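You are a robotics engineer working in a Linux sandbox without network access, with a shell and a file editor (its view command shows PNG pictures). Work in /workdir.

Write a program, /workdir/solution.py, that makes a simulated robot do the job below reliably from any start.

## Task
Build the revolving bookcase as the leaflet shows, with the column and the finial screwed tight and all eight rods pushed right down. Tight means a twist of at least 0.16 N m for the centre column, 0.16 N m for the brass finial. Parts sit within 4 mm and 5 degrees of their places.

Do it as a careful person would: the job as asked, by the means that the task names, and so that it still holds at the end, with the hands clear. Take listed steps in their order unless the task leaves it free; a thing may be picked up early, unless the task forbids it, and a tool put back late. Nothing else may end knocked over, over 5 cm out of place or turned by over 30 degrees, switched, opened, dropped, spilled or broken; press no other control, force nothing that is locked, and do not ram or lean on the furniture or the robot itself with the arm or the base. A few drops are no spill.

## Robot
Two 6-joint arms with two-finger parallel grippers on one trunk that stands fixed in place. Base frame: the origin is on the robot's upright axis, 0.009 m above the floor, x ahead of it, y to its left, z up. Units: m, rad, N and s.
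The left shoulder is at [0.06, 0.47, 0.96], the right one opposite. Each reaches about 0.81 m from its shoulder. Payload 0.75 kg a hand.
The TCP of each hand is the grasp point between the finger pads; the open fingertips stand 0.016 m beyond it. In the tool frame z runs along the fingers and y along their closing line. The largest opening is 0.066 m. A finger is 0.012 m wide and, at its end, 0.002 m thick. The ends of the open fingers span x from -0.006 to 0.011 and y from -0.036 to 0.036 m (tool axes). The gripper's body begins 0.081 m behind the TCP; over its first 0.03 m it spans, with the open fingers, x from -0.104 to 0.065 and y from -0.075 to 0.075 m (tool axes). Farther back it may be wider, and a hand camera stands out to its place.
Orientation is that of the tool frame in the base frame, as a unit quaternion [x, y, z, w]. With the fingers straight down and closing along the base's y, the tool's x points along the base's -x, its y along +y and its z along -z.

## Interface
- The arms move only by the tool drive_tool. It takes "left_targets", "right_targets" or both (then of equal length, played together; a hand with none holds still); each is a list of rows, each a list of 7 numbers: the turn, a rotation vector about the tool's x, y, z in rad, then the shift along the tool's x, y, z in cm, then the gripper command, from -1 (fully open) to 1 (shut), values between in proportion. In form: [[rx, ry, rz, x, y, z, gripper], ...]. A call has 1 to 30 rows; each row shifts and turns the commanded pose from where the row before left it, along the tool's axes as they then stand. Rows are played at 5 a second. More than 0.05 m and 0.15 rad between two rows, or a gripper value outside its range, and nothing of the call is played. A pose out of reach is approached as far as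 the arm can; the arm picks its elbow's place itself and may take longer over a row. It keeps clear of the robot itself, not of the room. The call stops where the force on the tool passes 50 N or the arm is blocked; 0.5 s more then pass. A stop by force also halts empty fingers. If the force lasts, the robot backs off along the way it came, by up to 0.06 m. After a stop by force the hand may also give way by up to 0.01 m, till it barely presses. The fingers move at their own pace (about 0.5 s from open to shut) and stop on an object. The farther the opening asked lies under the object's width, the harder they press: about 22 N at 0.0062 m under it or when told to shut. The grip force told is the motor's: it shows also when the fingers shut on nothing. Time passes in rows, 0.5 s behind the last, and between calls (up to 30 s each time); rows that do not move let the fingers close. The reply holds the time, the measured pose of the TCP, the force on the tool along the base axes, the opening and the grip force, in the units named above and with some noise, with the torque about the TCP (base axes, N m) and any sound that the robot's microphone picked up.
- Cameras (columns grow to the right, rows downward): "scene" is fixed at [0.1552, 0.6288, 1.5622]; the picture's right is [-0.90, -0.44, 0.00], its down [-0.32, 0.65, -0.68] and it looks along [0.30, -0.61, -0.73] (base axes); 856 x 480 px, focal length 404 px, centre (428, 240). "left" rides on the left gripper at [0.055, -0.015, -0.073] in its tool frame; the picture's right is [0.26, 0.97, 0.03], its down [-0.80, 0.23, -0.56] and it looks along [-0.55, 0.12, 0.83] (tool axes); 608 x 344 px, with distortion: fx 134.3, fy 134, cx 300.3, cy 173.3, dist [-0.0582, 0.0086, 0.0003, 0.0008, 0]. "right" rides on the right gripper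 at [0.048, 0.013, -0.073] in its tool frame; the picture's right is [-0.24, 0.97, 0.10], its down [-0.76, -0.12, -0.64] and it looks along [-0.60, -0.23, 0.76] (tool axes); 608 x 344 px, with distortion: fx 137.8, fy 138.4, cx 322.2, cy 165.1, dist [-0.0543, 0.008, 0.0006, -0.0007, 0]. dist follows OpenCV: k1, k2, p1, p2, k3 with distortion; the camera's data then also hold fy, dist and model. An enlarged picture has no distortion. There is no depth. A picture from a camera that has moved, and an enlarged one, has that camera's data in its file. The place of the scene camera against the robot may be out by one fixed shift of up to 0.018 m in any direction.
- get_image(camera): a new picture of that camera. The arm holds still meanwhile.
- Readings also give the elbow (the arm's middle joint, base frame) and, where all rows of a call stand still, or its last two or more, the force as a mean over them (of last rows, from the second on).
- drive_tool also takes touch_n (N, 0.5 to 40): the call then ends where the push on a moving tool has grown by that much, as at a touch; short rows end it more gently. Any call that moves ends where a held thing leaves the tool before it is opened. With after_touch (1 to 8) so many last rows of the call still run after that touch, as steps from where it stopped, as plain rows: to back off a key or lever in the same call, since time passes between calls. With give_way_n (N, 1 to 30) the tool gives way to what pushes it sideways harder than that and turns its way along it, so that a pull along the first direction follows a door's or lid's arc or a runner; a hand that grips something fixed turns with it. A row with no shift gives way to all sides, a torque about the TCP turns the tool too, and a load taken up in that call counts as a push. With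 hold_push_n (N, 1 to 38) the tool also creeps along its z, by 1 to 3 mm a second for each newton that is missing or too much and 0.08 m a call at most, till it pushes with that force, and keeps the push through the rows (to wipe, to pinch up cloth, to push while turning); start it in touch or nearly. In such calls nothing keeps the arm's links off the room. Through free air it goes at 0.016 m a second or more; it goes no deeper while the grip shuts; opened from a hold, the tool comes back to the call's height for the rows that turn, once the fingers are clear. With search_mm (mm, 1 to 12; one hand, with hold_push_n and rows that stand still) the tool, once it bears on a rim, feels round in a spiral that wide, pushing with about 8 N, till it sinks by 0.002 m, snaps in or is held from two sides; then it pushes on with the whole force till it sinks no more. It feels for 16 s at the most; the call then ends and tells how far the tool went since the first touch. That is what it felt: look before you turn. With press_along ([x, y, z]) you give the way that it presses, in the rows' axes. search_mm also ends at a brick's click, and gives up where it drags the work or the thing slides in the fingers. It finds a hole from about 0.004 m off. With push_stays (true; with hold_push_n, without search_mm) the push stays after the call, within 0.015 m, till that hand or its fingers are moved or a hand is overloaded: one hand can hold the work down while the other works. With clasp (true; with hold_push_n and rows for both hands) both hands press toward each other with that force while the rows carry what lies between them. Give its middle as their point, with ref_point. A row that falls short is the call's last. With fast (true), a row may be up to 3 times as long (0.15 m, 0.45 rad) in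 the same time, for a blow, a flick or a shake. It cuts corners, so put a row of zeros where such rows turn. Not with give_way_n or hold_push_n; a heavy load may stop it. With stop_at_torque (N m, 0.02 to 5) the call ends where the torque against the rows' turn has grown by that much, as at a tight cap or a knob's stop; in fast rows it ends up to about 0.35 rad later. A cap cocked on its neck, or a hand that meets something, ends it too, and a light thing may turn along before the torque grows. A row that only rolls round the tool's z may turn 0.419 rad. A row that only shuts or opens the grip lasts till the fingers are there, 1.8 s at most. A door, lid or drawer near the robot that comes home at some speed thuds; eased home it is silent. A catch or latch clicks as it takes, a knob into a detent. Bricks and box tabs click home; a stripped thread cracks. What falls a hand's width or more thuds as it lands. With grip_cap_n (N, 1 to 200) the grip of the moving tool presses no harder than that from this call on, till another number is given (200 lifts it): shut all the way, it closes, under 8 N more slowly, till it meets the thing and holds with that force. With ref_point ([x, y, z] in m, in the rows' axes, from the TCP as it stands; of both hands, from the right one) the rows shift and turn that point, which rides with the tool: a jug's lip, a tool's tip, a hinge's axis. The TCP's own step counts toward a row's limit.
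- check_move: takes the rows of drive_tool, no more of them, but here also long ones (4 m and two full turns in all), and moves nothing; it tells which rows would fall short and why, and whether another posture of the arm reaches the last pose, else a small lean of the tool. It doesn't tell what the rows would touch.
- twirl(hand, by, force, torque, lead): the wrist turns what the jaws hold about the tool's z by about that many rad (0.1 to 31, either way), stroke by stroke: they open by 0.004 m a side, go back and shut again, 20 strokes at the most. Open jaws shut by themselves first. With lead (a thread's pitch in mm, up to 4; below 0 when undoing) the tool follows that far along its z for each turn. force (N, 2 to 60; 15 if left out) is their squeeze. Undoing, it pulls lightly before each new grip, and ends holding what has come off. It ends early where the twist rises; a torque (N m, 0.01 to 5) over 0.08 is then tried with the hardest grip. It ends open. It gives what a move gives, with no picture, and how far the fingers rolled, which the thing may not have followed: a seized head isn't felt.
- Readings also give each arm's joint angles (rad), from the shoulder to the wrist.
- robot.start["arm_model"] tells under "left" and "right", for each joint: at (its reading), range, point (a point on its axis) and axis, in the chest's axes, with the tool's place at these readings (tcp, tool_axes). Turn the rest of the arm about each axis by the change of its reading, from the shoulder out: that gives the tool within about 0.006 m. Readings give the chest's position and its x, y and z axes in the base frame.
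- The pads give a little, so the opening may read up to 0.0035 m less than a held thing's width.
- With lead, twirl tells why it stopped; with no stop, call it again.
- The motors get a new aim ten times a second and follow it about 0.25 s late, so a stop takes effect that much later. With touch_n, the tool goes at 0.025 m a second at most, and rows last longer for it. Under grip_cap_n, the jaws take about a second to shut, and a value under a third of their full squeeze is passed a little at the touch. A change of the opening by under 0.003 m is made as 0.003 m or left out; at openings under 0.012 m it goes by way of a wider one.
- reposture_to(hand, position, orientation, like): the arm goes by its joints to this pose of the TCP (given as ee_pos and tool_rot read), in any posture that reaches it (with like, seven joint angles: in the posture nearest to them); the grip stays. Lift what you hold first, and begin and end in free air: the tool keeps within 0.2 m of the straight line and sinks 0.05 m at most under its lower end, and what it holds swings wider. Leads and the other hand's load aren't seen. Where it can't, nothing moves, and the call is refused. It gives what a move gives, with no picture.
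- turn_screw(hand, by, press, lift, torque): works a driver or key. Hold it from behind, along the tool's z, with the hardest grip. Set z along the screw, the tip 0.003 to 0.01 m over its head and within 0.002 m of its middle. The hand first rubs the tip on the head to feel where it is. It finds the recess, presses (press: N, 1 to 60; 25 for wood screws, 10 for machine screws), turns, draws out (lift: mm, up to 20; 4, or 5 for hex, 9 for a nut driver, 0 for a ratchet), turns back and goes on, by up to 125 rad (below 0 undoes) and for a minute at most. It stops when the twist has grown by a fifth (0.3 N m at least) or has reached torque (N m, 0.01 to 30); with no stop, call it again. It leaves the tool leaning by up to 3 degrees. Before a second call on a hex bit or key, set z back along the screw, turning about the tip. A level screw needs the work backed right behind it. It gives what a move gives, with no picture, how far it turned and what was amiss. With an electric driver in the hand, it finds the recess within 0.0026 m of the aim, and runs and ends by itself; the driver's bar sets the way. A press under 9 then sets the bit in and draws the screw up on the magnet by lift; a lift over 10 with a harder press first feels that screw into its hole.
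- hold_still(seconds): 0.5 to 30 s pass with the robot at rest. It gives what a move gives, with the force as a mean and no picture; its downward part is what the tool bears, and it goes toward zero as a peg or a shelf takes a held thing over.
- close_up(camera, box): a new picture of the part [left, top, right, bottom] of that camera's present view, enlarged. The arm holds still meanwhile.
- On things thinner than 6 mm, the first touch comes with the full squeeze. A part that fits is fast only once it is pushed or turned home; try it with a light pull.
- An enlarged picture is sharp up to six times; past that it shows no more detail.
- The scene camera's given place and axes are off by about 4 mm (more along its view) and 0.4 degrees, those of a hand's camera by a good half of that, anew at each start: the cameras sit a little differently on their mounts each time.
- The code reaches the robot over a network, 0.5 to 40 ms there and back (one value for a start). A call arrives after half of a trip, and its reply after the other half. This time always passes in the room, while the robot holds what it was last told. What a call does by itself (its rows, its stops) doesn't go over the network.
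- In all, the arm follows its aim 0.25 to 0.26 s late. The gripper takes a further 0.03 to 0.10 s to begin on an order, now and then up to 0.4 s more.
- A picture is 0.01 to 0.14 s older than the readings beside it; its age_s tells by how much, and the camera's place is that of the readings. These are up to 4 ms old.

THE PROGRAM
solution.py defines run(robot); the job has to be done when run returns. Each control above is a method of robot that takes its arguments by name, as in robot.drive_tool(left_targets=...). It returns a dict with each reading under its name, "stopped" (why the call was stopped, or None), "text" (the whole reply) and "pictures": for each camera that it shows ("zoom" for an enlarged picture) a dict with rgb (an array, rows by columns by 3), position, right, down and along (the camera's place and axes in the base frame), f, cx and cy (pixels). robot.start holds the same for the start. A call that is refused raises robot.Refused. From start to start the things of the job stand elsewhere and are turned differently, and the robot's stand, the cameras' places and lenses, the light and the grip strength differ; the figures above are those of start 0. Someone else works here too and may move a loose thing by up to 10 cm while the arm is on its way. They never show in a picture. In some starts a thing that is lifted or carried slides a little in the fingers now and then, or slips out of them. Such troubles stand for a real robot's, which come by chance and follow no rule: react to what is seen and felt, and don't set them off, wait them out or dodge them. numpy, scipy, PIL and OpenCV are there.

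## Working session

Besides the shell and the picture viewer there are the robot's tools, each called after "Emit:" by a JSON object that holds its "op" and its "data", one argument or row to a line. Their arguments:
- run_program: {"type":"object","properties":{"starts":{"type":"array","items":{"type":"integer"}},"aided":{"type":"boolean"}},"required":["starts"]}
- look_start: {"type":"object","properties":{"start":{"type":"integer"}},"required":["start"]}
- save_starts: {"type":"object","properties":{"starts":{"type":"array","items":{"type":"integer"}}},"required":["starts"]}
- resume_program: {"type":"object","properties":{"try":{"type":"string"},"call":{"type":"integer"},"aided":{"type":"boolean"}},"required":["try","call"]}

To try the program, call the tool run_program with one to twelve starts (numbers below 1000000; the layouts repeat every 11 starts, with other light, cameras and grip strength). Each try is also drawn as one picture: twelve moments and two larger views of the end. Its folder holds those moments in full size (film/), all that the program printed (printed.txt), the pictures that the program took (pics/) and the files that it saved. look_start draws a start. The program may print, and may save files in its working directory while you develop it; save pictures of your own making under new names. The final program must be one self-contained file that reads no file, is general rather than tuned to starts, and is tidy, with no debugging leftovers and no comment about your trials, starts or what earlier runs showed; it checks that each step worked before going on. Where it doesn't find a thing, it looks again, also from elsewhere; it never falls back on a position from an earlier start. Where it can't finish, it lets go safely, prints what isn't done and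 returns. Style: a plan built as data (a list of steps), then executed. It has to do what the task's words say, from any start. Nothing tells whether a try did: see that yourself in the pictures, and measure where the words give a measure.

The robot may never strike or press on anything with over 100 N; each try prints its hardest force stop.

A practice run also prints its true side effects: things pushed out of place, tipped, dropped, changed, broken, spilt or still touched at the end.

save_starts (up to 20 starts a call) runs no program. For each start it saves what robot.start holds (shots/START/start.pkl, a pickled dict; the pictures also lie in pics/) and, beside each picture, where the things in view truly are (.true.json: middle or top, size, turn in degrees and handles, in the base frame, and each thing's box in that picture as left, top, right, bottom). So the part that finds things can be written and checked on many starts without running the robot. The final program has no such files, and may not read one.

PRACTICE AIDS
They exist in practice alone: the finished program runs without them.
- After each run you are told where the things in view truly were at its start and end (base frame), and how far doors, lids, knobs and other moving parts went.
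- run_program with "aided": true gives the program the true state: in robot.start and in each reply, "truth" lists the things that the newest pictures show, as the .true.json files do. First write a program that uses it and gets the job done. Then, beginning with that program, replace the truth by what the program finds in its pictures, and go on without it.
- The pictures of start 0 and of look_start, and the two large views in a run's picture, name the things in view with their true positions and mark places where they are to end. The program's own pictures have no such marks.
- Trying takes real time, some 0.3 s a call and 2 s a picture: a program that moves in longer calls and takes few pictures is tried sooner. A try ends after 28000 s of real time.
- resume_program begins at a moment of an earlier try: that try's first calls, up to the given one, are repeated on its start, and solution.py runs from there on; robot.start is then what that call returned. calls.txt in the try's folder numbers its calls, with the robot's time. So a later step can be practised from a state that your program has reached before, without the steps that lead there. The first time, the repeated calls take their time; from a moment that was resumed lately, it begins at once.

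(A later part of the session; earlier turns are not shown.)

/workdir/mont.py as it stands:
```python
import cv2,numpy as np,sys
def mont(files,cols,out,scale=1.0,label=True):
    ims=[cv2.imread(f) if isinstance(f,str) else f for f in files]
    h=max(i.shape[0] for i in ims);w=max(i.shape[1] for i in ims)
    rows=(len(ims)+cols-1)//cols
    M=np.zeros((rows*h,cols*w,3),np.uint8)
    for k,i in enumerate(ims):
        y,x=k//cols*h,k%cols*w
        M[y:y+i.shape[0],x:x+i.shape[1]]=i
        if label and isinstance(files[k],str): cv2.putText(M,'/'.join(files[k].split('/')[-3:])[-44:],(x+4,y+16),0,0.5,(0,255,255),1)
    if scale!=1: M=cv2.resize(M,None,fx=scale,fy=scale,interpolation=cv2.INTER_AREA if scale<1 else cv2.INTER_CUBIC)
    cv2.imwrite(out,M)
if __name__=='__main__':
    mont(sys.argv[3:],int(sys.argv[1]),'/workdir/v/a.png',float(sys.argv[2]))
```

```bash
cd /workdir && cat src/h_hands.py | head -c 29000
```

```text
# ---------------------------------------------------------------- taking, carrying and setting down

Handle = namedtuple("Handle", "spots pad opening leans cants", defaults=[(0,)])
Move = namedtuple("Move", "cost arm handle hold choice")

STANDING = {
    "foot": Handle([(0, 0, 48)], (2, 6), 44, range(0, 61, 10)),
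    "ring": Handle([(0, 0, 6)], (3, 13), 64, range(-10, 31, 10)),
    "shelf": Handle([(0, 0, 25)], (3, 13), 64, range(-10, 51, 10)),
    "column": Handle([(0, 0, 114)], (1, 13), 62, range(-10, 51, 10)),
    "partition": Handle([(x, 0, 134) for x in (0, -22, 22, -44, 44)], (3, 13), 32, range(-70, 71, 10), range(-25, 26, 5)),
    "top": Handle([(0, 0, 17)], (3, 13), 64, range(-10, 41, 10)),
    "rod": Handle([(0, 0, 180)], (3, 13), 34, range(-30, 61, 10)),
    "finial": Handle([(0, 0, 7)], (1, 13), 54, range(-10, 31, 10)),
}
ACROSS = [side * lean for side in (1, -1) for lean in (45, 50, 60, 75, 90, 110, 130)]
LYING = {
    "ring": Handle([(0, 0, 8)], (3, 11), 64, ACROSS),
    "column": Handle([(0, 0, z) for z in (74, 40, 8, 117)], (3, 8), 52, ACROSS),
    "rod": Handle([(0, 0, z) for z in (179, 145, 110, 75, 40)], (3, 13.5), 24, ACROSS),
    "finial": Handle([(0, 0, 8)], (3, 9), 48, ACROSS),
}
OUTER_END = Handle([(x, 0, z) for x in (-54, 54) for z in (60, 85)], (3, 13), 30, [*range(-90, -49, 10), *range(50, 91, 10)])
IN_GRIP = spread([1, 0.3, 1], [1.2, 2, 1])
SLIPPED = spread([2, 0.3, 3], [2, 6, 3])
SEATED = spread([0.3, 0.3, 0.7], [0.4, 0.4, 2])
LOOSE = {
    ("shelf", "foot"): spread(0.3, [0.3, 0.3, 6]),
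    ("top", "column"): spread(0.3, [0.2, 0.2, 6]),
    ("partition", "shelf"): spread([0.5, 0.5, 2], [3, 0.4, 0.2]),
    ("rod", "shelf"): spread([1, 1, 4], [1.5, 1.5, 0]),
}
STROKE, PITCH, TIGHT = 2.3, 1.4 * MM, 0.18


def lies(part, frame):
    return part.kind in LYING and tilt(frame) > 1


def holds_on(part, frame, liking=None, handle=None):
    """The handle of a part that rests at a frame, the tool poses on it in the part's frame, and what each costs."""
    lying = lies(part, frame)
    handle = handle or (LYING if lying else STANDING)[part.kind]
    spins = bearing(-frame[2, :3]) + np.arange(-24, 25, 8) * DEG if lying else [0, np.pi] if part.kind == "partition" else SPINS
    spot, spin, lean, cant = (grid.ravel() for grid in np.meshgrid(
        range(len(handle.spots)), spins, np.array(handle.leans) * DEG, np.array(handle.cants) * DEG))
    axes = rotations(2, spin + np.pi * (lying & (lean < 0))) @ rotations(1, -lean) @ rotations(0, cant) @ POINTING_DOWN
    spots = np.array(handle.spots)[spot] * part.size * MM
    cost = 0.8 * lean ** 2 + 30 * cant ** 2 + 10 * (axes[:, :, 1] @ frame[2, :3]) ** 2 + 600 * spots[:, 0] ** 2 + lying * np.sqrt(spot)
    return handle, pose(spots - axes @ pad(handle), axes), cost + (liking(axes) if liking else 0)


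def squeezed(holds, handle):
    """The holds once the part is free, and the fingers have pressed it nearly square with them."""
    cant = np.arcsin(holds[..., 1, 2] * holds[..., 1, 1].round()) * (len(handle.cants) > 1)
    return holds @ pose(pad(handle), rotations(0, cant - np.clip(cant, -5 * DEG, 5 * DEG))) @ pose(-pad(handle))


def plumb(axes):
    """Allows only holds along the part's axis."""
    return np.where(axes[:, 2, 2] < -0.999, 0, np.inf)


def leverage(arm, tools):
    """A cost for tool poses so far out that the shoulder can hardly raise a board there."""
    return 3 * ramp(away(tools[:, :3, 3] - 0.13 * tools[:, :3, 2], arm.shoulder), 0.48, 0.56) ** 2


def pad(handle):
    return MM * np.array([handle.pad[0], 0, handle.pad[1]])


def tool_for(part, frame, shift=np.zeros(3)):
    """The tool pose that has the held part at a frame."""
    return shifted(frame, shift) @ inverse(part.offset)


def in_holder(part):
    return getattr(part.parent, "kind", None) in HOLDERS


def headroom(part, handle):
    """How far over its hold the hand is clear of a part, or the part clear of its holder."""
    return max(50 * MM, part.corners()[:, 2].max() - part.at(handle.spots[0])[2] + 20 * MM)


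class Hands:
    """Picks parts up, carries them and lowers them into place."""

    def __init__(self, scene):
        self.scene, self.belief, self.pilot = scene, scene.belief, Pilot(scene)
        self.focus, self.posts, self.origin, self.girth, self.lost = None, {}, None, 0.0, None
        self.fumbled = []

    def effort(self, arm, tools, rise):
        cost = 0.5 * sum(awkwardness(arm.linkage.solve(shifted(tools, height * EZ))) for height in (0, rise))
        return np.where(tools[..., 2, 3] - HAND_LENGTH * tools[..., 2, 2] > self.scene.height + 60 * MM, cost, np.inf)

    def crowded(self, arm, tools, cost, rise, part, handle):
        """The costs of the cheapest tool poses, raised where the hand has little room; infinite for the rest."""
        order = np.argsort(cost)[:min(500, np.isfinite(cost).sum())]
        out = np.full(len(cost), np.inf)
        if len(order):
            room = np.min([self.pilot.elbow_room(arm, arm.linkage.solve(shifted(tools[order], height * EZ)), handle.opening * MM, part)
                           for height in (4 * MM, rise / 2, rise)], axis=0)
            out[order] = np.where(room > 7 * MM, cost[order] + ramp(room, 25 * MM, 7 * MM) ** 2, np.inf)
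        return out

    def grips(self, arm, part, liking=None):
        """The handle of a part, the holds on it that an arm can take, and what each costs."""
        handle, holds, cost = holds_on(part, part.frame, liking)
        picks, lift = part.frame @ holds, headroom(part, handle)
        for tool in self.fumbled:
            cost = cost + ramp(np.linalg.norm((picks - tool) * [1, 1, 1, 20], axis=(1, 2)), 1.2, 0)
        cost = self.crowded(arm, picks, cost + self.effort(arm, picks, lift), lift, part, handle)
        return handle, holds[np.isfinite(cost)], cost[np.isfinite(cost)]

    def plan(self, part, goals, rise, liking=None, extra=0.0, manner=None):
        """The best way to carry a part to one of the goal frames, or None.

        Costs come from the liking for each hold, the extra for each goal and the manner of each last tool pose."""
        moves = []
        for arm in self.scene.arms:
            handle, holds, cost = self.grips(arm, part, liking)
            if len(holds) and len(goals):
                places = (goals[:, None] @ squeezed(holds, handle)).reshape(-1, 4, 4)
                total = np.add.outer(np.broadcast_to(extra, len(goals)), cost).ravel() + self.effort(arm, places, rise)
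                total = self.crowded(arm, places, total + (manner(arm, places) if manner else 0), rise, part, handle)
                choice, hold = divmod(int(total.argmin()), len(holds))
                moves.append(Move(total.min(), arm, handle, holds[hold], choice))
        return min((move for move in moves if np.isfinite(move.cost)), key=lambda move: move.cost, default=None)

    def onward(self, part, stops, goals, rise, liking):
        """For each frame where the part might be stood on its way, the least cost of going on from there."""
        if not (len(stops) and len(goals)):
            return np.full(len(stops), np.inf)
        _, holds, cost = holds_on(part, stops[0], liking)
        return np.min([(self.effort(arm, stops[:, None] @ holds, 80 * MM) + cost
                        + self.effort(arm, goals[:, None] @ holds, rise).min(0)).min(1) for arm in self.scene.arms], axis=0)

    def employ(self, arm):
        """Gives the table to one arm, while the other watches the focus; with none, both park."""
        focus = arm and self.focus
        for other in self.scene.arms:
            if other is not arm and self.posts.get(other.name, other) is not focus:
                self.posts.pop(other.name, None)
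                if focus is None:
                    self.pilot.park(other)
                else:
                    self.pilot.watch(other, *focus)
                self.posts[other.name] = focus
        self.posts.pop(arm and arm.name, None)

    def leeway(self, part):
        """What may have moved when a part is not where it was."""
        for arm in self.scene.arms:
            if part is arm.load:
                return part, SLIPPED, arm.tool.frame @ pose(14 * MM * EZ)
        if in_holder(part):
            return part.parent, 0.25 * SLID, part.parent.frame
        while part.parent is not self.scene.table:
            if (part.kind, part.parent.kind) in LOOSE:
                return part, LOOSE[part.kind, part.parent.kind], part.frame
            part = part.parent
        return part, SLID, pose(part.ball()[0])

    def sees(self, part, *cameras):
        """Updates a part from the first camera that shows it, beginning with the given ones; tells whether one did."""
        cameras = dict.fromkeys((*cameras, self.scene.camera, *(arm.camera for arm in self.scene.arms)))
        return any((self.scene.look(camera, part, self.leeway(part)) or 0) >= TRUSTED for camera in cameras)

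    def confirm(self, part, *cameras):
        if not self.sees(part, *cameras):
            raise Setback(f"the {part.kind} is not where it was")

    def outlooks(self, part):
        """Cameras to look at a part with: as they stand, and then those of hands that are brought up to it."""
        arms = sorted(self.scene.arms, key=lambda arm: away(part.place, arm.shoulder))
        yield from (arms[0].camera, self.scene.camera, arms[1].camera)
        for arm in arms * 2:
            with contextlib.suppress(Setback):
                self.employ(arm)
                self.pilot.inspect(arm, part, *[(0.22, 0.4), (0.4, 1.45)] * (part.kind == "partition"))
                yield arm.camera

    def examine(self, part):
        """Confirms a part, if need be by going to look at it."""
        if not any((self.scene.look(camera, part, self.leeway(part)) or 0) >= TRUSTED for camera in self.outlooks(part)):
            raise Setback(f"the {part.kind} is not where it was")

    def gauge(self, part, *cameras):
        """Measures how a part sits, from as many places as it takes, beginning with the given cameras."""
        if part.parent is not self.scene.table:
            self.belief.loosen(*self.leeway(part))
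        for camera in itertools.chain(cameras, self.outlooks(part)):
            self.scene.look(camera, part, self.leeway(part))
            spot = part.at(STANDING[part.kind].spots).mean(0)
            if any(self.belief.doubt(part, other, spot)[:3].max() < 1.5 * MM for other in (part.parent, camera)):
                return
        raise Setback(f"the pictures do not show how the {part.kind} sits")

    def seize(self, part, move):
        """Comes down on a part with a look at each stage, and shuts the fingers on it. A hold that fails is shunned after."""
        arm, handle = move.arm, move.handle
        self.fumbled.append(part.frame @ move.hold)
        self.employ(arm)
        arm.opening, lift = handle.opening * MM, headroom(part, handle)
        self.pilot.travel(arm, shifted(part.frame @ move.hold, lift * EZ))
        for height, tolerance in ((0.7 * lift, 4 * MM), (4 * MM, 2.5 * MM)):
            self.confirm(part, arm.camera)
            arm.settle(shifted(part.frame @ move.hold, height * EZ), tolerance)
        self.confirm(part, arm.camera)
        self.pinch(part, arm, handle, apply(part.frame @ move.hold, pad(handle)))
        self.fumbled.pop()

    def pinch(self, part, arm, handle, spot):
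        arm.trim(Node(pose(pad(handle)), arm.tool), spot, tolerance=0.7 * MM)
        arm.jaws(0)
        across = arm.tool.frame[:3, 1]
        self.girth = 2 * (0.1 - cast_rays(spot - 0.1 * across, across[None], [part])[0][0])
        if not -min(5 * MM, 0.65 * self.girth) < arm.width - self.girth < 3 * MM:
            arm.jaws(handle.opening * MM)
            raise Setback(f"the fingers missed the {part.kind}")

    def take(self, part, move):
        arm, lift = move.arm, headroom(part, move.handle)
        self.seize(part, move)
        spot = apply(part.frame @ move.hold, pad(move.handle))
        across = arm.tool.frame[:3, 1]
        centred = shifted(part.frame, across * (across @ (arm.tool.place - spot)))
        self.origin = Node(part.offset, part.parent), move
        self.scene.put(part, arm.tool, centred, IN_GRIP, arm.tool.frame @ pose(pad(move.handle)))
        arm.load = part
        arm.settle(self.pilot.above(arm, lift), 4 * MM)
        righting = inverse(squeezed(move.hold, move.handle)) @ move.hold
        part.offset = righting @ part.offset
        self.belief.loosen(part, np.r_[np.zeros(3), 0.4 * turn_of(righting[:3, :3])], arm.tool.frame @ pose(pad(move.handle)))
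        self.sight(arm)

    def drag(self, part, move, shift):
        """Slides a seized part over the table. The more it has to be led, the more of its weight the hand takes."""
        arm, lead, done = move.arm, np.zeros(3), np.zeros(3)
        start, origin = arm.tool.frame, part.frame
        for _ in range(20):
            stage = done + unit(shift - done) * min(norm(shift - done), 25 * MM)
            goal = arm.linkage.solve(shifted(start, stage + lead + (2 * MM + 0.25 * norm(lead)) * EZ))
            if norm(shift - done) < 4 * MM or norm(lead) > 45 * MM or not np.isfinite(goal).all():
                break
            arm.send([goal + np.sign(goal - arm.joints - SHOULDER) * PLAY] * 2, 4 * MM)
            done = level(arm.tool.place - start[:3, 3])
            lead += 0.6 * (stage - done)
            self.scene.rest(part, shifted(origin, done), spread([5, 5, 0.1], 0))
        self.let_go(arm, move.handle, 70 * MM)
        self.confirm(part, arm.camera)

    def let_go(self, arm, handle, rise):
        arm.load = None
        arm.ease()
        arm.jaws(handle.opening * MM)
        arm.glide(self.pilot.above(arm, rise))

    def sight(self, arm, host=None):
        """Updates the part in the hand, and the part that is to take it, from every camera that looks their way."""
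        scene, part, leeway = self.scene, arm.load, self.leeway(arm.load)
        self.belief.loosen(part, 0.1 * SLIPPED, leeway[2])
        cameras = [arm.camera, scene.camera] + [scene.other(arm).camera] * bool(self.focus)
        if host and max(scene.look(camera, host, self.leeway(host)) or 0 for camera in cameras) < TRUSTED:
            self.review(arm)
        for slip in (SLIPPED, 2.5 * SLIPPED):
            shares = {scene.look(camera, part, (part, slip, leeway[2])) for camera in cameras} - {None}
            if not shares or max(shares) >= TRUSTED:
                return
        raise Setback(f"the {part.kind} is not as it was in the fingers")

    def bring(self, arm, goal, depth, aside=np.zeros(3)):
        """Carries the part in the hand to where it begins to enter the goal node, the given depth over it."""
        self.pilot.travel(arm, tool_for(arm.load, goal.frame, aside + (depth + 22 * MM) * EZ))
        self.sight(arm, goal.parent)
        arm.settle(tool_for(arm.load, goal.frame, aside + (depth + 14 * MM) * EZ), 3 * MM, arm.load)

    def shortfall(self, arm, goal):
        """Eases off after a descent, and tells how far over its goal the part in the hand came to a stop."""
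        lowest = arm.joints
        arm.ease()
        self.sight(arm)
        return (arm.linkage.forward(lowest) @ arm.load.offset)[2, 3] - goal.place[2]

    def lower(self, arm, goal, depth, slack=2.5 * MM):
        """Feeds the part in the hand down to the goal node. Where it catches or twists, it is lifted a little and aimed anew."""
        part, height = arm.load, depth
        for attempt in range(12):
            nudge = 0.5 * MM * np.sqrt(max(attempt - 1, 0)) * heading(2.4 * attempt)
            arm.settle(tool_for(part, goal.frame, nudge + (height + 6 * MM) * EZ), 2 * MM, part)
            self.sight(arm, goal.parent)
            arm.trim(part, goal.place + nudge + height * EZ, 6 * MM)
            if min(height, depth) < 11 * MM:
                arm.sink(tool_for(part, goal.frame, -2 * MM * EZ), 5.0, swinging=True)
            elif arm.sink(tool_for(part, goal.frame, (height - 2.5 * MM) * EZ), 6.0, swinging=True):
                arm.sink(tool_for(part, goal.frame, nudge - 2 * MM * EZ))
            height = self.shortfall(arm, goal)
            if height < slack and (abs(wrap(part.yaw - goal.yaw)) < 4 * DEG or part.kind != "top"):
                return
        raise Setback(f"the {part.kind} does not go down")

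    def plunge(self, arm, goal, depth):
        """Runs a rod that is through the top board down into the shelf.

        The board holds its neck, so the wrist aims its tip; after a miss, to one side and the other of the hole as seen."""
        rod, misses, neck = arm.load, 0, pose(0.16 * EZ)
        for attempt in range(14):
            sway = turn(arm.tool.frame[:3, 1] @ goal.frame[:3, :3] * (-1) ** misses * (misses // 2) * DEG)
            aim = Node(neck @ pose(axes=sway) @ inverse(neck), goal)
            mouth = arm.linkage.solve(tool_for(rod, aim.frame, depth * EZ))
            arm.settle(arm.linkage.forward(mouth + SHOULDER * 5 * MM / arm.levers[2, 1]), 1.5 * MM, rod)
            self.sight(arm, goal.parent)
            way = arm.linkage.jacobian(arm.joints, rod.place)[:3, 1]
            if away(rod.place + way * (aim.place[2] + depth - rod.place[2]) / way[2], aim.place) < (2 + 0.1 * attempt) * MM:
                arm.sink(tool_for(rod, aim.frame, -2 * MM * EZ), 5.0, swinging=True)
                if self.shortfall(arm, goal) < 4 * MM:
                    return
                misses += 1
        raise Setback("the rod does not find its hole in the shelf")

    def release(self, move, goal, rise):
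        """Lets go of a part that has been lowered to its goal, once the hand no longer holds it askew."""
        arm, part = move.arm, move.arm.load
        self.square(arm, move.handle, tool_for(part, goal.frame))
        self.scene.put(part, goal.parent, goal.frame, SEATED)
        self.let_go(arm, move.handle, rise)
        self.review(arm)

    def seat(self, move, goal, depth, slack=2.5 * MM):
        self.bring(move.arm, goal, depth)
        self.lower(move.arm, goal, depth, slack)
        self.release(move, goal, depth + 15 * MM)

    def square(self, arm, handle, tool):
        """Shifts the pads, at their present height, to where the given tool pose has them."""
        pads = Node(pose(pad(handle)), arm.tool)
        arm.trim(pads, pads.place + level(apply(tool, pad(handle)) - pads.place), tolerance=0.7 * MM)

    def regoal(self, arm, goals, rise, liking):
        """The move that takes the part in the hand, as it is now held, to the nearest goal within reach; else None."""
        move, tools = self.origin[1], tool_for(arm.load, goals)
        cost = self.effort(arm, tools, rise) + 5 * np.linalg.norm(tools - arm.tool.frame, axis=(1, 2))
        cost += liking(move.hold[None, :3, :3]) if liking else 0
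        return move._replace(choice=cost.argmin()) if np.isfinite(cost).any() else None

    def put_back(self):
        """Returns the part in the hand to where it was taken from."""
        home, move = self.origin
        if home.parent is self.scene.table:
            self.set_down(move, home.frame)
        else:
            self.seat(move, home, 32 * MM, 10 * MM)

    def put_down(self):
        """Lowers the part in the hand onto whatever is below it, and lets go."""
        move = self.origin[1]
        move.arm.sink(shifted(move.arm.tool.frame, (self.scene.height - move.arm.tool.place[2]) * EZ), 5.0)
        self.let_go(move.arm, move.handle, 50 * MM)

    def disengage(self, arm):
        """After a setback: draws the hand up, and opens it unless it still carries a part that would fall."""
        part = arm.load
        arm.ease()
        if part:
            home = self.origin[0]
            threaded = home.parent is self.scene.the("top") and part.place[2] < home.place[2] + 30 * MM
            if threaded or arm.width < max(self.girth - 12 * MM, 2 * MM):
                arm.load, self.lost = None, (home if threaded else part).place
                self.scene.put(part, home.parent, home.frame, spread([2, 2, 0.5], [1, 1, 2]))
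        if not arm.load:
            arm.jaws(max(arm.opening, min(arm.width + 22 * MM, WIDEST)))
        arm.glide(self.pilot.above(arm, 15 * MM if arm.load else 50 * MM))

    def review(self, arm):
        """Looks how far the bookcase slid, and its boards turned, under the hand."""
        scene = self.scene
        self.belief.loosen(scene.the("foot"), 0.1 * SLID)
        for part in self.boards or [scene.the("foot")]:
            self.belief.loosen(part, spread(0, [0, 0, 1.5]))
            views = [scene.view(camera, part.corners(), 30 * MM) for camera in (scene.camera, scene.other(arm).camera)]
            if max(scene.observe(view, part, self.leeway(part)) or 0 for view in views) < TRUSTED:
                self.reacquire(part, views)

    def reacquire(self, board, views):
        """Finds a board of the bookcase that has turned or slid a long way."""
        start, slid = board.offset, self.leeway(self.scene.the("foot"))
        self.belief.loosen(board, spread(0, [0, 0, 5]))
        for angle in sorted(np.arange(-40, 41, 10) * DEG, key=abs):
            board.offset = start @ upright(np.zeros(3), angle)
            if any((self.scene.observe(view, board, slid) or 0) >= TRUSTED for view in views):
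                return
        board.offset = start

    def wind(self, arm, force=0.0):
        """Turns the gripped part clockwise, as far as the wrist goes; tells whether it got tight on the way."""
        stiff = False
        while arm.joints[5] < STROKE - 0.1:
            arm.press(force, min(0.4 if stiff else 0.77, STROKE - arm.joints[5]))
            if stiff and arm.torque[2] > TIGHT:
                return True
            stiff = arm.torque[2] > TIGHT
        return False

    def start_thread(self, arm, goal):
        """Sets the part in the hand on its thread and gives it a first turn, until it withstands a light pull."""
        part = arm.load
        goal.offset = goal.offset @ upright(np.zeros(3), arm.linkage.solve(tool_for(part, goal.frame))[5] + STROKE)
        for _ in range(4):
            self.bring(arm, goal, 5 * MM)
            self.lower(arm, goal, 5 * MM, 2 * MM)
            self.wind(arm, 5.0)
            height = arm.tool.place[2]
            arm.press(-6.0)
            if arm.tool.place[2] < height + 3 * MM:
                return
            arm.glide(self.pilot.above(arm, 15 * MM))
        raise Setback(f"the {part.kind} does not catch the thread")

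    def tighten(self, part, move):
        """Screws a part down, stroke by stroke, with the open fingers already around it."""
        arm, handle = move.arm, move.handle
        for _ in range(11):
            arm.follow(np.linspace(arm.joints, np.r_[arm.joints[:5], -STROKE], 4)[1:])
            self.belief.loosen(part, spread([0, 0, 0.5], 0))
            self.review(arm)
            self.confirm(part, self.scene.other(arm).camera, arm.camera)
            spot, axes = part.at(handle.spots[0]), swing(arm.tool.axis, -EZ) @ arm.tool.frame[:3, :3]
            arm.settle(pose(spot - axes @ pad(handle) + 2 * MM * EZ, axes), 2.5 * MM)
            self.pinch(part, arm, handle, spot)
            tight = self.wind(arm)
            part.offset = shifted(part.offset, -PITCH * (arm.joints[5] + STROKE) / (2 * np.pi) * EZ)
            self.let_go(arm, handle, headroom(part, handle) if tight else 5 * MM)
            if tight:
                return
        raise Setback(f"the {part.kind} does not get tight")

    def revolve(self, parts, angle):
        """Turns the bookcase on its foot by one of the given parts."""
        hub, stages = pose(self.scene.the("foot").place), 1 + int(abs(angle) / (31 * DEG))
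        arc = hub @ pose(axes=rotations(2, np.linspace(0, angle, 15 * stages + 1))) @ inverse(hub)
        choices = []
        for part, arm in itertools.product(parts, self.scene.arms):
            outward = unit(level(part.place - hub[:3, 3])) @ part.frame[:3, :3]
            handle, holds, cost = self.grips(arm, part, lambda axes: 3 * (axes[:, :, 1] @ outward) ** 2 + 300 * axes[:, 2, 1] ** 2)
            cost = cost + self.effort(arm, arc[::5, None] @ part.frame @ holds, 50 * MM).max(0) - 25 * holds[:, :3, 3] @ outward
            choices += [(Move(cost[k], arm, handle, holds[k], 0), part) for k in np.flatnonzero(np.isfinite(cost))]
        if not choices:
            raise Setback("nothing by which to turn the bookcase is within reach")
        move, part = min(choices, key=lambda choice: choice[0].cost)
        self.seize(part, move)
        for stage in np.split(move.arm.linkage.solve(arc[1:] @ move.arm.tool.frame), stages):
            move.arm.follow(stage, 0.3)
            self.spin(angle / stages)
        self.review(move.arm)
        self.square(move.arm, move.handle, part.frame @ move.hold)
        self.let_go(move.arm, move.handle, 40 * MM)
        self.review(move.arm)

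    def flank(self, part):
        """The best way to come from the side at where a partition's outer end belongs."""
        frame, moves = upright(part.place, part.yaw), []
        handle, holds, liking = holds_on(part, frame, handle=OUTER_END)
        for arm in self.scene.arms:
            cost = liking
            for tools in frame @ holds @ pose(np.outer([0, -60 * MM], EZ))[:, None]:
                cost = self.crowded(arm, tools, cost + self.effort(arm, tools, 0), 0, part, handle)
            moves.append(Move(cost.min(), arm, handle, holds[cost.argmin()], 0))
        return min(moves, key=lambda move: move.cost)

    def right(self, part):
        """Stands a leaning partition up, by shutting the fingers where its outer end belongs."""
        cost, arm, handle, hold, _ = self.flank(part)
        if not np.isfinite(cost):
            raise Setback("the leaning partition is out of reach")
        self.employ(arm)
        arm.opening = handle.opening * MM
        self.pilot.travel(arm, upright(part.place, part.yaw) @ hold @ pose(-60 * MM * EZ))
        part.offset = upright(part.offset[:3, 3], bearing(part.offset[:, 0]))
        self.confirm(part.parent, arm.camera)
        for back in (22 * MM, 0):
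            arm.settle(part.frame @ hold @ pose(-back * EZ), 1.5 * MM)
        self.pinch(part, arm, handle, apply(part.frame @ hold, pad(handle)))
        self.let_go(arm, handle, 60 * MM)
        self.review(arm)

    @property
    def boards(self):
        """The boards that are on the bookcase's axis."""
        return [board for board in map(self.scene.the, ("shelf", "top")) if board.parent in self.scene.parts]

    def spin(self, angle):
        for board in self.boards:
            board.offset = board.offset @ upright(np.zeros(3), angle)

    def present(self, levers, angles, planner):
        """Revolves the bookcase, by one of the levers, to the angle at which the planner finds the best move."""
        def cost_after(angle):
            self.spin(angle)
            move = planner()
            self.spin(-angle)
            return min(move.cost if move else 99, 99) + 0.3 * abs(angle) + 0.15 * bool(angle)

        best = min(angles, key=cost_after)
        count = int(np.ceil(abs(best) / (91 * DEG)))
        for _ in range(count):
            self.revolve(levers, best / count)

    def set_down(self, move, goal):
        """Stands the part in the hand on the table, and lets go once the table bears it."""
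        arm, part = move.arm, move.arm.load
        self.pilot.travel(arm, tool_for(part, goal, 35 * MM * EZ))
        self.sight(arm)
        arm.settle(tool_for(part, goal, 8 * MM * EZ), 3 * MM, part)
        if arm.sink(tool_for(part, goal, -10 * MM * EZ), 5.0):
            raise Setback(f"nothing bears the {part.kind} here")
        self.scene.rest(part, pose(part.place, goal[:3, :3]), spread([2, 2, 0.1], [0, 0, 2]))
        self.let_go(arm, move.handle, headroom(part, move.handle))
        self.confirm(part, arm.camera)
```

```bash
cd /workdir && cat src/h_hands.py | tail -c +29001
```

```text
(no output)
```

```bash
cd /workdir && cat src/i_job.py | head -c 29500
```

```text
# ---------------------------------------------------------------- the job

LANDMARKS = ("shelf", "top", "rack", "stand", "foot")
SMALL_PARTS = ("column", "ring", "finial")
SCREWED = ("column", "finial")
SWEEP = 156 * MM


def from_stretch(points, a, b):
    """Level distances of points from the stretch between a and b."""
    run, offsets = (b - a)[:2], (points - a)[..., :2]
    share = np.clip(offsets @ run / max(run @ run, 1e-9), 0, 1)
    return np.linalg.norm(offsets - share[..., None] * run, axis=-1)


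def some_of(frames, count):
    return np.random.default_rng(0).permutation(frames)[:count]


class Job:
    """The steps of the build. Each one checks its own result and may be run again after a setback."""

    def __init__(self, robot):
        self.robot, self.scene = robot, Scene(robot)
        self.hands = Hands(self.scene)
        self.belief, self.pilot = self.scene.belief, self.hands.pilot
        self.site, self.wanted, self.berth = None, None, None

    def find(self, part, tiles):
        """Looks for a part, or a holder with what stands in it, anywhere in some close-ups; tells whether it is there."""
        scene = self.scene
        content, slots = HOLDERS.get(part.kind, (None, ()))
        inside = [other for other in scene.parts if other.parent is part]
        slots = () if part in scene.parts else slots
        places = [slot[:3, 3] for slot in slots] + [part.local(other.place) for other in inside if content]
        fits = scene.search(part.filled(places) if places else part, tiles, [part, *inside])
        if fits:
            scene.rest(part, fits[0].found.frame, spread([15, 15, 0.1], [0, 0, 4]))
            for slot in slots:
                scene.put(Body(content), part, part.seat(slot), spread([1.2, 0.7, 0.7], [1.2, 1.2 * (content == "rod"), 0.5]))
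            scene.observe(fits[0].view, part)
        return bool(fits)

    def find_loose(self, part, tiles):
        """As find, for a known part that may have fallen or been knocked over."""
        scene, others = self.scene, [other for other in self.scene.parts if other is not part] + [self.scene.plinth]
        for fit in scene.search(part, tiles, [part], fallen=True)[:2]:
            with contextlib.suppress(Setback):
                scene.put(part, scene.table, fit.found.frame, spread(8, 4), pose(fit.found.ball()[0]))
                self.hands.gauge(part, fit.view.camera)
                if part.corners()[:, 2].min() < scene.height + 4 * MM:
                    scene.rest(part, part.frame, spread([3, 3, 0.2], 1))
                if scene.unease(part, others) < 0.4:
                    return True
        return False

    def nearest_arm(self, place):
        return min(self.scene.arms, key=lambda arm: away(place, arm.shoulder))

    def lookouts(self, spots):
        """The camera of a hand that is held over each of some spots of the table in turn, and that spot."""
        for spot in (np.r_[spot[:2], self.scene.height] for spot in spots):
            arm = self.nearest_arm(spot)
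            with contextlib.suppress(Setback):
                self.hands.employ(arm)
                self.pilot.overlook(arm, spot)
                yield arm.camera, spot

    def vantages(self, *likely):
        """Sets of close-ups of the likely spots and then of the whole table: from over it, and with the arms parked."""
        scene = self.scene
        for spots in (likely, [(0.42, side * out) for out in (0.1, 0.4) for side in (1, -1)]):
            for camera, spot in self.lookouts(spots):
                yield scene.tiles(camera, spot[:2] + [[-0.25], [0.25]])
            self.hands.employ(None)
            for spot in likely:
                yield scene.tiles(scene.camera, spot[:2] + [[-0.13], [0.13]])
            yield scene.tiles(scene.camera)

    def seek(self, part, *likely):
        find = self.find_loose if part in self.scene.parts and part.kind in TUMBLES else self.find
        if not any(find(part, tiles) for tiles in self.vantages(*likely)):
            raise Setback(f"the {part.kind} is nowhere to be seen")

    def missing(self):
        return (Body(kind, size=self.belief.size) for kind in LANDMARKS + SMALL_PARTS if not self.scene.every(kind))

    def survey(self):
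        """Finds what the scene camera shows, and looks further only while there is too little to calibrate on."""
        for tiles in self.vantages():
            for part in self.missing():
                self.find(part, tiles)
            if sum(part.kind in LANDMARKS for part in self.missing()) < 2:
                return
        raise Setback("too few parts are to be seen")

    def gather(self):
        """Finds the parts that were hidden, and where the table has room."""
        scene = self.scene
        for part in self.missing():
            self.seek(part)
        for camera, _ in self.lookouts([(0.42, -0.42), (0.42, 0.42)]):
            scene.map_table(camera)
        self.hands.employ(None)
        for part in scene.parts:
            scene.look(scene.camera, part)
        scene.map_table(scene.camera)

    def calibrate(self):
        """Looks at the large parts from many postures, which tells where each arm and camera truly is."""
        scene = self.scene
        for arm in scene.arms:
            self.hands.employ(arm)
            near = sorted((part for part in scene.parts if part.kind in LANDMARKS), key=lambda part: norm(part.place - arm.shoulder))[:3]
            for count, roll in enumerate((0, 0, 0, 1.2, -1.2, 1.2, -1.2, 1.2, -1.2)):
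                try:
                    self.pilot.inspect(arm, near[count % 3], (0.24, 0.36), (-0.2, 0.9), (roll - 0.4, roll + 0.4), 60 * MM)
                except Setback:
                    continue
                for part in near[count % 3:] + near[:count % 3]:
                    scene.look(arm.camera, part, self.hands.leeway(part) if count > 2 else None)
            if self.belief.doubt(arm.tool, near[0], arm.tool.place)[3:].max() > 0.6 * DEG:
                raise Setback(f"the {arm.name} hand's camera saw too little")

    def choose_site(self, arm):
        """Where the bookcase revolves freely, both arms reach it and the given one gets right over its axis."""
        scene, sweep = self.scene, SWEEP * self.belief.size
        sites = np.stack(np.meshgrid(np.arange(0.19 + sweep, 0.5, 0.004), np.arange(-0.2, 0.2, 0.004), [scene.height]), -1).reshape(-1, 3)
        cost = 30 * np.maximum(away(sites, arm.shoulder) - 0.522, 0) + away(sites, scene.other(arm).shoulder)
        for kind, radius, weight in (("rack", sweep + 0.015, 30), ("stand", sweep + 0.015, 30), ("top", 0.1, 60), ("top", sweep + 0.01, 3)):
            cost += weight * np.maximum(radius - scene.the(kind).distance(sites), 0)
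        return sites[cost.argmin()]

    def fetch(self, part, goals, rise, liking=None, **wishes):
        """Takes a part in a way that gets it to one of the goals, if need be by setting it down elsewhere first."""
        self.wanted, self.berth = part, None
        for arm in self.scene.arms:
            if arm.load:
                move = arm.load is part and self.hands.regoal(arm, goals, rise, liking)
                if move:
                    return move
                self.hands.put_back()
        for relays in (2, 1, 0):
            move = self.hands.plan(part, goals, rise, liking, **wishes)
            if move:
                self.hands.take(part, move)
                return move
            if not (relays and part.parent is self.scene.table and self.relay(part, goals, rise, liking)):
                raise Setback(f"the {part.kind} is out of reach")

    def relay(self, part, goals, rise, liking):
        """Stands a part where it can be taken on to the goals, or else lays it where it can be stood up; tells whether it did."""
        attitudes = [np.eye(3)] * (part.kind not in ("partition", "rod"))
        if lies(part, part.frame):
            attitudes.append(swing(part.axis, unit(level(part.axis))) @ part.frame[:3, :3])
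        for axes in attitudes:
            stops = some_of(self.scene.free_stops(part, axes), 3000)
            extra = self.hands.onward(part, stops, some_of(goals, 200), rise, liking) + away(stops[:, :3, 3], part.place)
            move = self.hands.plan(part, stops, 80 * MM, extra=extra)
            if move:
                self.hands.take(part, move)
                self.hands.set_down(move, stops[move.choice])
                return True
            goals, rise, liking = stops[np.isfinite(extra)], 80 * MM, None
        return False

    def stow(self, part, holder, turns):
        """Puts a stray partition or rod back in its holder, from which it can be taken the right way."""
        slots = np.array(HOLDERS[holder.kind][1])
        slots = slots[self.vacant(holder, part.kind, slots[:, :3, 3])]
        depth = holder.outline[:, 2].max() - slots[0, 2, 3]
        move, goal = self.fetch_for(part, holder, (slots[:, None] @ turns).reshape(-1, 4, 4), depth)
        self.hands.seat(move, goal, depth * MM, 10 * MM)

    def make_room(self):
        """Stands aside what is in the bookcase's way. What is screwed on goes to the arm that has more room for it."""
        scene, size = self.scene, self.belief.size
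        spots = scene.free_stops(scene.the("column"))[:, :3, 3]
        arm = max(scene.arms, key=lambda arm: (away(spots, arm.shoulder) < 0.45).sum())
        self.site = site = self.choose_site(arm)

        def leeway(points, kind):
            track = from_stretch(points, scene.the("foot").place, site) - 0.081 * size
            return np.minimum(track, away(points, site) - SWEEP * size - 0.025) if kind in SCREWED else track

        for kind in ("shelf", "column", "finial", "ring"):
            part = scene.the(kind)
            stranded = kind in SCREWED and away(part.place, arm.shoulder) > 0.55
            if leeway(skin_of(part, part.frame), kind).min() < 0.012 or stranded or lies(part, part.frame) or part.parent is not scene.table:
                stops = scene.free_stops(part)
                reach = np.min([away(stops[:, :3, 3], one.shoulder) for one in ([arm] if kind in SCREWED else scene.arms)], axis=0)
                goals = stops[(leeway(skin_of(part, stops), kind).min(1) > 0.025) & (reach < 0.53) & (reach > 0.26)]
                move = self.fetch(part, goals, 80 * MM, extra=2 * away(goals[:, :3, 3], part.place))
                self.hands.set_down(move, goals[move.choice])

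    def draw_foot(self):
        """Slides the foot, which is too heavy to lift, to the site; one finger pushes on the spindle."""
        foot = self.wanted = self.scene.the("foot")
        for _ in range(8):
            shift = level(self.site - foot.place)
            if norm(shift) < 7 * MM:
                self.hands.focus = foot.place + np.outer([0.06, 0.22], EZ), self.scene.parts, 0.3
                return
            across = foot.frame[:3, :3].T @ np.cross(EZ, unit(shift))
            move = self.hands.plan(foot, shifted(foot.frame, shift)[None], 60 * MM, lambda axes: 8 * (axes[:, :, 1] @ across) ** 2)
            if move is None:
                raise Setback("the foot is out of reach")
            self.hands.seize(foot, move)
            self.hands.drag(foot, move, shift)
        raise Setback("the foot does not come")

    def fetch_for(self, part, host, seats, depth, **wishes):
        """Takes a part to the best of the seats, which are given in the host's mm; returns the move and that seat as a node."""
        move = self.fetch(part, host.seat(seats), (depth + 22) * MM, **wishes)
        self.berth = Node(inverse(host.frame) @ host.seat(seats[move.choice]), host)
        return move, self.berth

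    def stack(self, kind, host, height, depth, turns=ANY_TURN):
        """Threads a part onto the bookcase's axis."""
        part, host = self.scene.the(kind), self.scene.the(host)
        if part.parent is not host:
            move, goal = self.fetch_for(part, host, pose(height * EZ) @ turns, depth, manner=leverage)
            self.hands.seat(move, goal, depth * MM * host.size)
        self.hands.examine(part)

    @property
    def station(self):
        """The bearing, from the bookcase's axis, at which rods go in: between the robot and the arm that fetches them."""
        arm = self.nearest_arm(self.scene.the("stand").place)
        return bearing(arm.shoulder - self.site) + arm.side * 45 * DEG

    def stack_board(self, kind, host, height, depth):
        """The shelf goes on with a pair of rod holes at the station, and the top square with it."""
        yaw = self.station - bearing(ROD_HOLES[:2].sum(0)) if kind == "shelf" else self.scene.the("shelf").yaw
        self.stack(kind, host, height, depth, upright(np.zeros(3), yaw - self.scene.the(host).yaw) @ QUARTERS)

    def screw(self, kind, host, height):
        hands, part, host = self.hands, self.scene.the(kind), self.scene.the(host)
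        if part.parent is host:
            move = self.regrip(part, plumb)
        else:
            move, goal = self.fetch_for(part, host, pose((height + 6.5) * EZ) @ ANY_TURN, 5, liking=plumb)
            hands.start_thread(move.arm, goal)
            self.scene.put(part, host, shifted(goal.frame, -1 * MM * EZ), SEATED)
        hands.let_go(move.arm, move.handle, 5 * MM)
        hands.tighten(part, move)
        self.scene.put(part, host, host.seat(pose(height * EZ)), spread([0.3, 0.3, 2], 0.3))
        hands.review(move.arm)
        hands.examine(part)
        if host.local(part.place)[2] > height + 3.5:
            raise Setback(f"the {kind} got tight short of its seat")

    def regrip(self, part, liking):
        move = self.hands.plan(part, part.frame[None], 30 * MM, liking)
        if move is None:
            raise Setback(f"the {part.kind} is out of reach")
        self.hands.seize(part, move)
        return move

    def fitted(self, kind):
        return [part for part in self.scene.every(kind) if part.parent is self.scene.the("shelf")]

    def vacant(self, host, kind, places):
        """Which of the places in a host hold no part of that kind."""
        there = [part.place for part in self.scene.every(kind) if part.parent is host]
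        return np.array([all(away(place, other) > 12 * MM for other in there) for place in host.at(places)])

    def next_of(self, kind):
        """Of the parts of a kind that are still to go in, one that has left its holder, or else the nearest to an arm."""
        left = [part for part in self.scene.every(kind) if part.parent is not self.scene.the("shelf")]
        return min(left, key=lambda part: (in_holder(part), min(away(part.place, arm.shoulder) for arm in self.scene.arms)))

    def host_of(self, part):
        """What a part rests on, or was taken from."""
        return self.hands.origin[0].parent if any(arm.load is part for arm in self.scene.arms) else part.parent

    def slot_partition(self, number):
        """Brings a partition in from the side, just over the shelf, and lowers it into a groove that is turned within reach."""
        if len(self.fitted("partition")) >= number:
            return
        hands, shelf, part = self.hands, self.scene.the("shelf"), self.next_of("partition")
        grooves = shifted(GROOVES[self.vacant(shelf, "partition", GROOVES[:, :3, 3])], 8 * EZ)
        seats = np.r_[grooves, grooves @ QUARTERS[2]]

        def asides():
            return shelf.seat(np.r_[grooves, grooves])[:, :3, :3] @ [22 * MM, 22 * MM, 0]

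        def manner(arm, tools):
            return hands.effort(arm, shifted(tools, np.repeat(asides(), len(tools) // len(seats), 0)), 35 * MM)

        if self.host_of(part) is self.scene.table:
            self.stow(part, self.scene.the("rack"), QUARTERS[::2])
        if self.fitted("partition") and in_holder(part):
            hands.present(self.fitted("partition"), [0, np.pi / 2, -np.pi / 2], lambda: hands.plan(part, shelf.seat(seats), 30 * MM, manner=manner))
        move, goal = self.fetch_for(part, shelf, seats, 8.5, manner=manner)
        hands.bring(move.arm, goal, 8.5 * MM, asides()[move.choice])
        hands.lower(move.arm, goal, 8.5 * MM)
        hands.release(move, goal, 50 * MM)

    def straighten(self):
        """Stands up any partition that leans in its groove."""
        hands = self.hands
        for _ in range(6):
            for part in self.fitted("partition"):
                hands.gauge(part)
            part = max(self.fitted("partition"), key=lambda part: tilt(part.offset))
            if tilt(part.offset) < 2 * DEG:
                return
            hands.present(self.fitted("rod") or [other for other in self.fitted("partition") if other is not part],
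                          np.arange(-180, 180, 20) * DEG, lambda: hands.flank(part))
            hands.right(part)
        raise Setback("the partitions do not stay upright")

    def thread_rod(self, rod):
        """Turns a vacant hole to the station and feeds a rod's tip through the top board there."""
        hands, shelf, top = self.hands, self.scene.the("shelf"), self.scene.the("top")
        holes = ROD_HOLES[self.vacant(shelf, "rod", ROD_HOLES)]
        offsets = np.array([wrap(self.station - shelf.yaw - bearing(hole)) for hole in holes])
        nearest = np.abs(offsets).argmin()
        if len(holes) == len(ROD_HOLES):
            pair = apply(upright(shelf.place, self.station - bearing(ROD_HOLES[:2].sum(0))), 0.95 * ROD_HOLES[:2] * shelf.size * MM)
            hands.focus = np.concatenate([pair + height * EZ for height in (0.03, 0.1, 0.22)]), self.scene.every("rod"), 0.23
        elif abs(offsets[nearest]) > 30 * DEG and in_holder(rod):
            hands.revolve(self.fitted("rod"), offsets[np.abs(offsets - offsets[nearest]) < 0.4].mean())
        outward = unit(level(shelf.at(holes[nearest]) - shelf.place))
        mouth = rotations(2, shelf.yaw - top.yaw - self.skew) @ holes[nearest]

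        def manner(arm, tools):
            overhang = np.abs(top.local((tools @ arm.mount)[:, :3, 3])[:, :2]).max(1)
            return 4 * (1 - (tools[:, :3, 1] @ outward) ** 2) + 1.5 * ramp(overhang, 130, 110) + hands.effort(arm, tools, -0.17)

        move, goal = self.fetch_for(rod, top, pose(mouth) @ ANY_TURN, 10, manner=manner)
        self.berth = Node(shifted(goal.offset, -162 * MM * top.size * EZ), top)
        hands.bring(move.arm, goal, 10 * MM)
        hands.lower(move.arm, goal, 10 * MM, 4 * MM)
        hands.origin = self.berth, move

    def insert_rod(self, number):
        hands, shelf, top = self.hands, self.scene.the("shelf"), self.scene.the("top")
        while len(self.fitted("rod")) < number:
            rod = self.next_of("rod")
            if self.host_of(rod) is self.scene.table:
                self.stow(rod, self.scene.the("stand"), ANY_TURN)
            if self.host_of(rod) is not top:
                self.thread_rod(rod)
            hole = rotations(2, top.yaw + self.skew - shelf.yaw) @ ROD_HOLES[away(top.at(ROD_HOLES), rod.at(165 * EZ)).argmin()]
            move, goal = self.fetch_for(rod, shelf, pose(hole + 8 * EZ) @ ANY_TURN, 8.5)
            top.offset = top.offset @ upright(np.zeros(3), self.skew)
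            hands.plunge(move.arm, goal, 8.5 * MM)
            move.arm.press(8.0)
            hands.shortfall(move.arm, goal)
            hands.release(move, goal, 40 * MM)
            self.check_rod(rod)

    @property
    def skew(self):
        """The turn that would set the top board square with the shelf."""
        return wrap(self.scene.the("shelf").yaw - self.scene.the("top").yaw, np.pi / 2)

    def check_rod(self, rod):
        self.hands.gauge(rod)
        if rod.parent.local(rod.place)[2] > 12:
            self.belief.attach(rod, self.scene.the("top"))
            raise Setback("a rod is not right down")

    def check_all(self):
        """Makes sure that the later steps have upset nothing."""
        self.insert_rod(len(ROD_HOLES))
        self.straighten()
        for rod in self.fitted("rod"):
            self.check_rod(rod)
        for arm in self.scene.arms:
            self.hands.review(arm)
        if abs(self.skew) > 1.2 * DEG:
            self.hands.revolve(self.fitted("rod"), 0)

    def trace(self, part, place):
        """Finds a part that went missing at a place: back where it came from, where it was to go, or lying about."""
        for seat in (self.hands.origin and self.hands.origin[0], self.berth):
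            if seat and seat.parent is not self.scene.table and away(seat.place, place) < 20 * MM:
                self.scene.put(part, seat.parent, seat.frame, spread([1.5, 1.5, 3], 2))
                if any((self.scene.look(camera, part) or 0) > 0.7 for camera in self.hands.outlooks(part)):
                    return
        self.seek(part, place)

    def recover(self):
        """Frees the hand after a setback, and finds the wanted part again unless that is still held."""
        scene, hands, part = self.scene, self.hands, self.wanted
        for arm in scene.arms:
            if arm.name not in hands.posts:
                hands.disengage(arm)
            if hands.focus:
                hands.review(arm)
        if hands.lost is None and part and part.parent is scene.table and (tilt(part.frame) > 0.2 or not hands.sees(part)):
            hands.lost = part.place
        if hands.lost is not None:
            self.trace(part, hands.lost)
            hands.lost = None
        elif part and in_holder(part) and not hands.sees(part.parent):
            self.seek(part.parent, part.parent.place)

    def stand_down(self):
        """Lets go of everything safely and clears the hands away."""
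        for arm, means in itertools.product(self.scene.arms, (self.hands.put_back, self.hands.put_down)):
            with contextlib.suppress(Setback):
                if arm.load:
                    means()
        with contextlib.suppress(Setback):
            self.hands.employ(None)

    def attempt(self, step):
        """Runs a step, again and again while anything goes wrong; tells whether it got done."""
        for count in range(8):
            try:
                if count:
                    self.recover()
                step.action(self, *step.arguments)
                return True
            except Exception as trouble:
                print(f"{step.title}: {trouble}")
        return False


Step = namedtuple("Step", "title action arguments", defaults=[()])
PLAN = [
    Step("find the parts", Job.survey),
    Step("calibrate the arms", Job.calibrate),
    Step("find the hidden parts", Job.gather),
    Step("make room", Job.make_room),
    Step("foot within reach", Job.draw_foot),
    Step("ring on the spindle", Job.stack, ("ring", "foot", 26, 62.5)),
    Step("shelf on the spindle", Job.stack_board, ("shelf", "foot", 36, 52.5)),
    Step("column screwed tight", Job.screw, ("column", "foot", 76)),
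    *(Step(f"partition {n} in its groove", Job.slot_partition, (n,)) for n in range(1, 5)),
    Step("partitions upright", Job.straighten),
    Step("top board on the pin", Job.stack_board, ("top", "column", 130, 40)),
    *(Step(f"rod {n} pushed down", Job.insert_rod, (n,)) for n in range(1, 9)),
    Step("finial screwed tight", Job.screw, ("finial", "column", 158.5)),
    Step("everything in its place", Job.check_all),
]


def run(robot):
    job = Job(robot)
    undone = list(itertools.dropwhile(job.attempt, PLAN))
    job.stand_down()
    print("Not done: " + "; ".join(step.title for step in undone) if undone else "The bookcase is built.")
```

```bash
cd /workdir && cat src/i_job.py | tail -c +29501; ./l.sh 040_start406 215 256 . | cut -c1-220; cat o.sh l.sh
```

```text
[215] sink False {} miss [-2.9 -.4 -10.5] push -3 [1, 8] F [-6.2 -.5 10.5]
[217] jaws left 53.6 moved [-.1 .1 0] F [1.1 .3 -.4]
[218] glide left [512.2 485.8 800.8] miss [.9 .4 2.1] [.1 -.3 -.2] F [-.1 -.1 -1.8] w 53.6 
[219] obs left finial .98 (.98 n137 s1.8) [.4 -.4 0]
[219] take ring [250.5 34.8 730.6] right 1.28 dir [-17 0 -98] [5.2 0 18.2]
[223] travel left [80.9 230.9 1020] miss [-.1 -.3 9.1] q [-88 -21 121 5 79 -5] cpu .1
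[226] travel right [255.7 34.8 798.8] miss [2.6 4.2 10.4] q [66 55 55 8 77 61] cpu .0
[227] obs right ring .80 (.80 n134 s1.0) [.3 .2 -.3]
[228] glide right [256 35 783.6] miss [1.1 -1.3 2.5] [0 -.4 -.3] F [-2 -4 1.2] w 65.9 
[229] obs right ring .82 (.82 n135 s.8)
[230] glide right [256 35 752.6] miss [1 -.8 .4] [-.1 -.2 -.1] F [0 1.1 .7] w 65.9 
[231] obs right ring .77 (.77 n140 s1.1) [0 0 -.1]
[234] trim 3 off [.1 .5 .9]
[235] jaws right 40.7 moved [.1 -.1 0] F [-1.2 -1.8 2]
[236] glide right [256.2 35.4 799.5] miss [1.2 2.6 7.4] [.8 -.4 .1] F [-.4 -.1 -2.7] w 40.7 
[237] glide right [256.2 35.4 799.5] miss [-.8 -.8 1.2] [-.1 .2 0] F [1.7 4.2 -2.1] w 40.7 
[238] obs right ring .54 (.57 n130 s2.9) (.60 n129 s2.4)
[239] obs scene ring hidden (.00 n0 s.0)
[240] obs right ring .54 (.58 n136 s2.9) (.59 n135 s.8)
[241] obs scene ring hidden (.00 n0 s.0)
[241] SETBACK the ring is not as it was in the fingers sight <- take <- fetch <- make_room <- act
[243] glide right [256.7 35.8 812] miss [0 1 .8] [.3 -.1 .3] F [-.3 .7 -2.5] w 40.7 
[243] STEP 3 make room t 477 cpu 35
[244] travel right [275.5 -80.1 784.5] miss [-1.1 -1.4 -2.7] q [57 37 89 9 59 50] cpu .0
[245] obs right ring .54 (.57 n132 s2.9) (.59 n129 s2.4)
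[246] obs scene ring hidden (.00 n0 s.0)
[247] obs right ring .54 (.59 n130 s3.2) (.61 n132 s.8)
[248] obs scene ring hidden (.00 n0 s.0)
[248] SETBACK the ring is not as it was in the fingers sight <- set_down <- make_room <- act
[250] glide right [275.9 -79.8 801.3] miss [.6 1.1 -.7] [.1 0 -.2] F [.1 .3 -2.5] w 40.7 
[250] STEP 3 make room t 488 cpu 40
[251] travel right [275.5 -80.1 784.5] miss [-.2 -.2 -.8] q [57 38 89 9 60 50] cpu .0
[252] obs right ring .54 (.60 n129 s3.2) (.59 n133 s2.0)
[253] obs scene ring hidden (.00 n0 s.0)
[254] obs right ring .54 (.63 n131 s3.3) (.57 n132 s1.2)
[255] obs scene ring hidden (.00 n0 s.0)
[255] SETBACK the ring is not as it was in the fingers sight <- set_down <- make_room <- act
#!/bin/bash
# o.sh RUNDIR COLS SCALE n n n...
d=runs/$1; c=$2; s=$3; shift 3; rm -f v/a.png
python3 mont.py $c $s $(for n in "$@"; do printf "$d/o%04d.jpg " $n; done)
#!/bin/bash
# l.sh RUNDIR FROM TO [grep -E pattern]
awk -v a=$2 -v b=$3 '/^\[/{n=substr($1,2)+0; if(n>=a&&n<=b&&$2!="part"&&$2!="Traceback")print}' runs/$1/log.txt | grep -E "${4:-.}" | sed -E 's/ +/ /g; s/\[ /[/g; s/ \]/]/g; s/-0\.([] ])/0\1/g; s/\.([] ])/\1/g; s/ \[0 0 0\]//g; s/([^0-9])0\.([0-9])/\1.\2/g' | sed -E 's/([0-9])\.\./\1./g' | cut -c1-170
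```

```bash
cd /workdir && ./o.sh 040_start406 3 0.7 227 231 238 240 245 254 && echo ok
```

```text
ok
```

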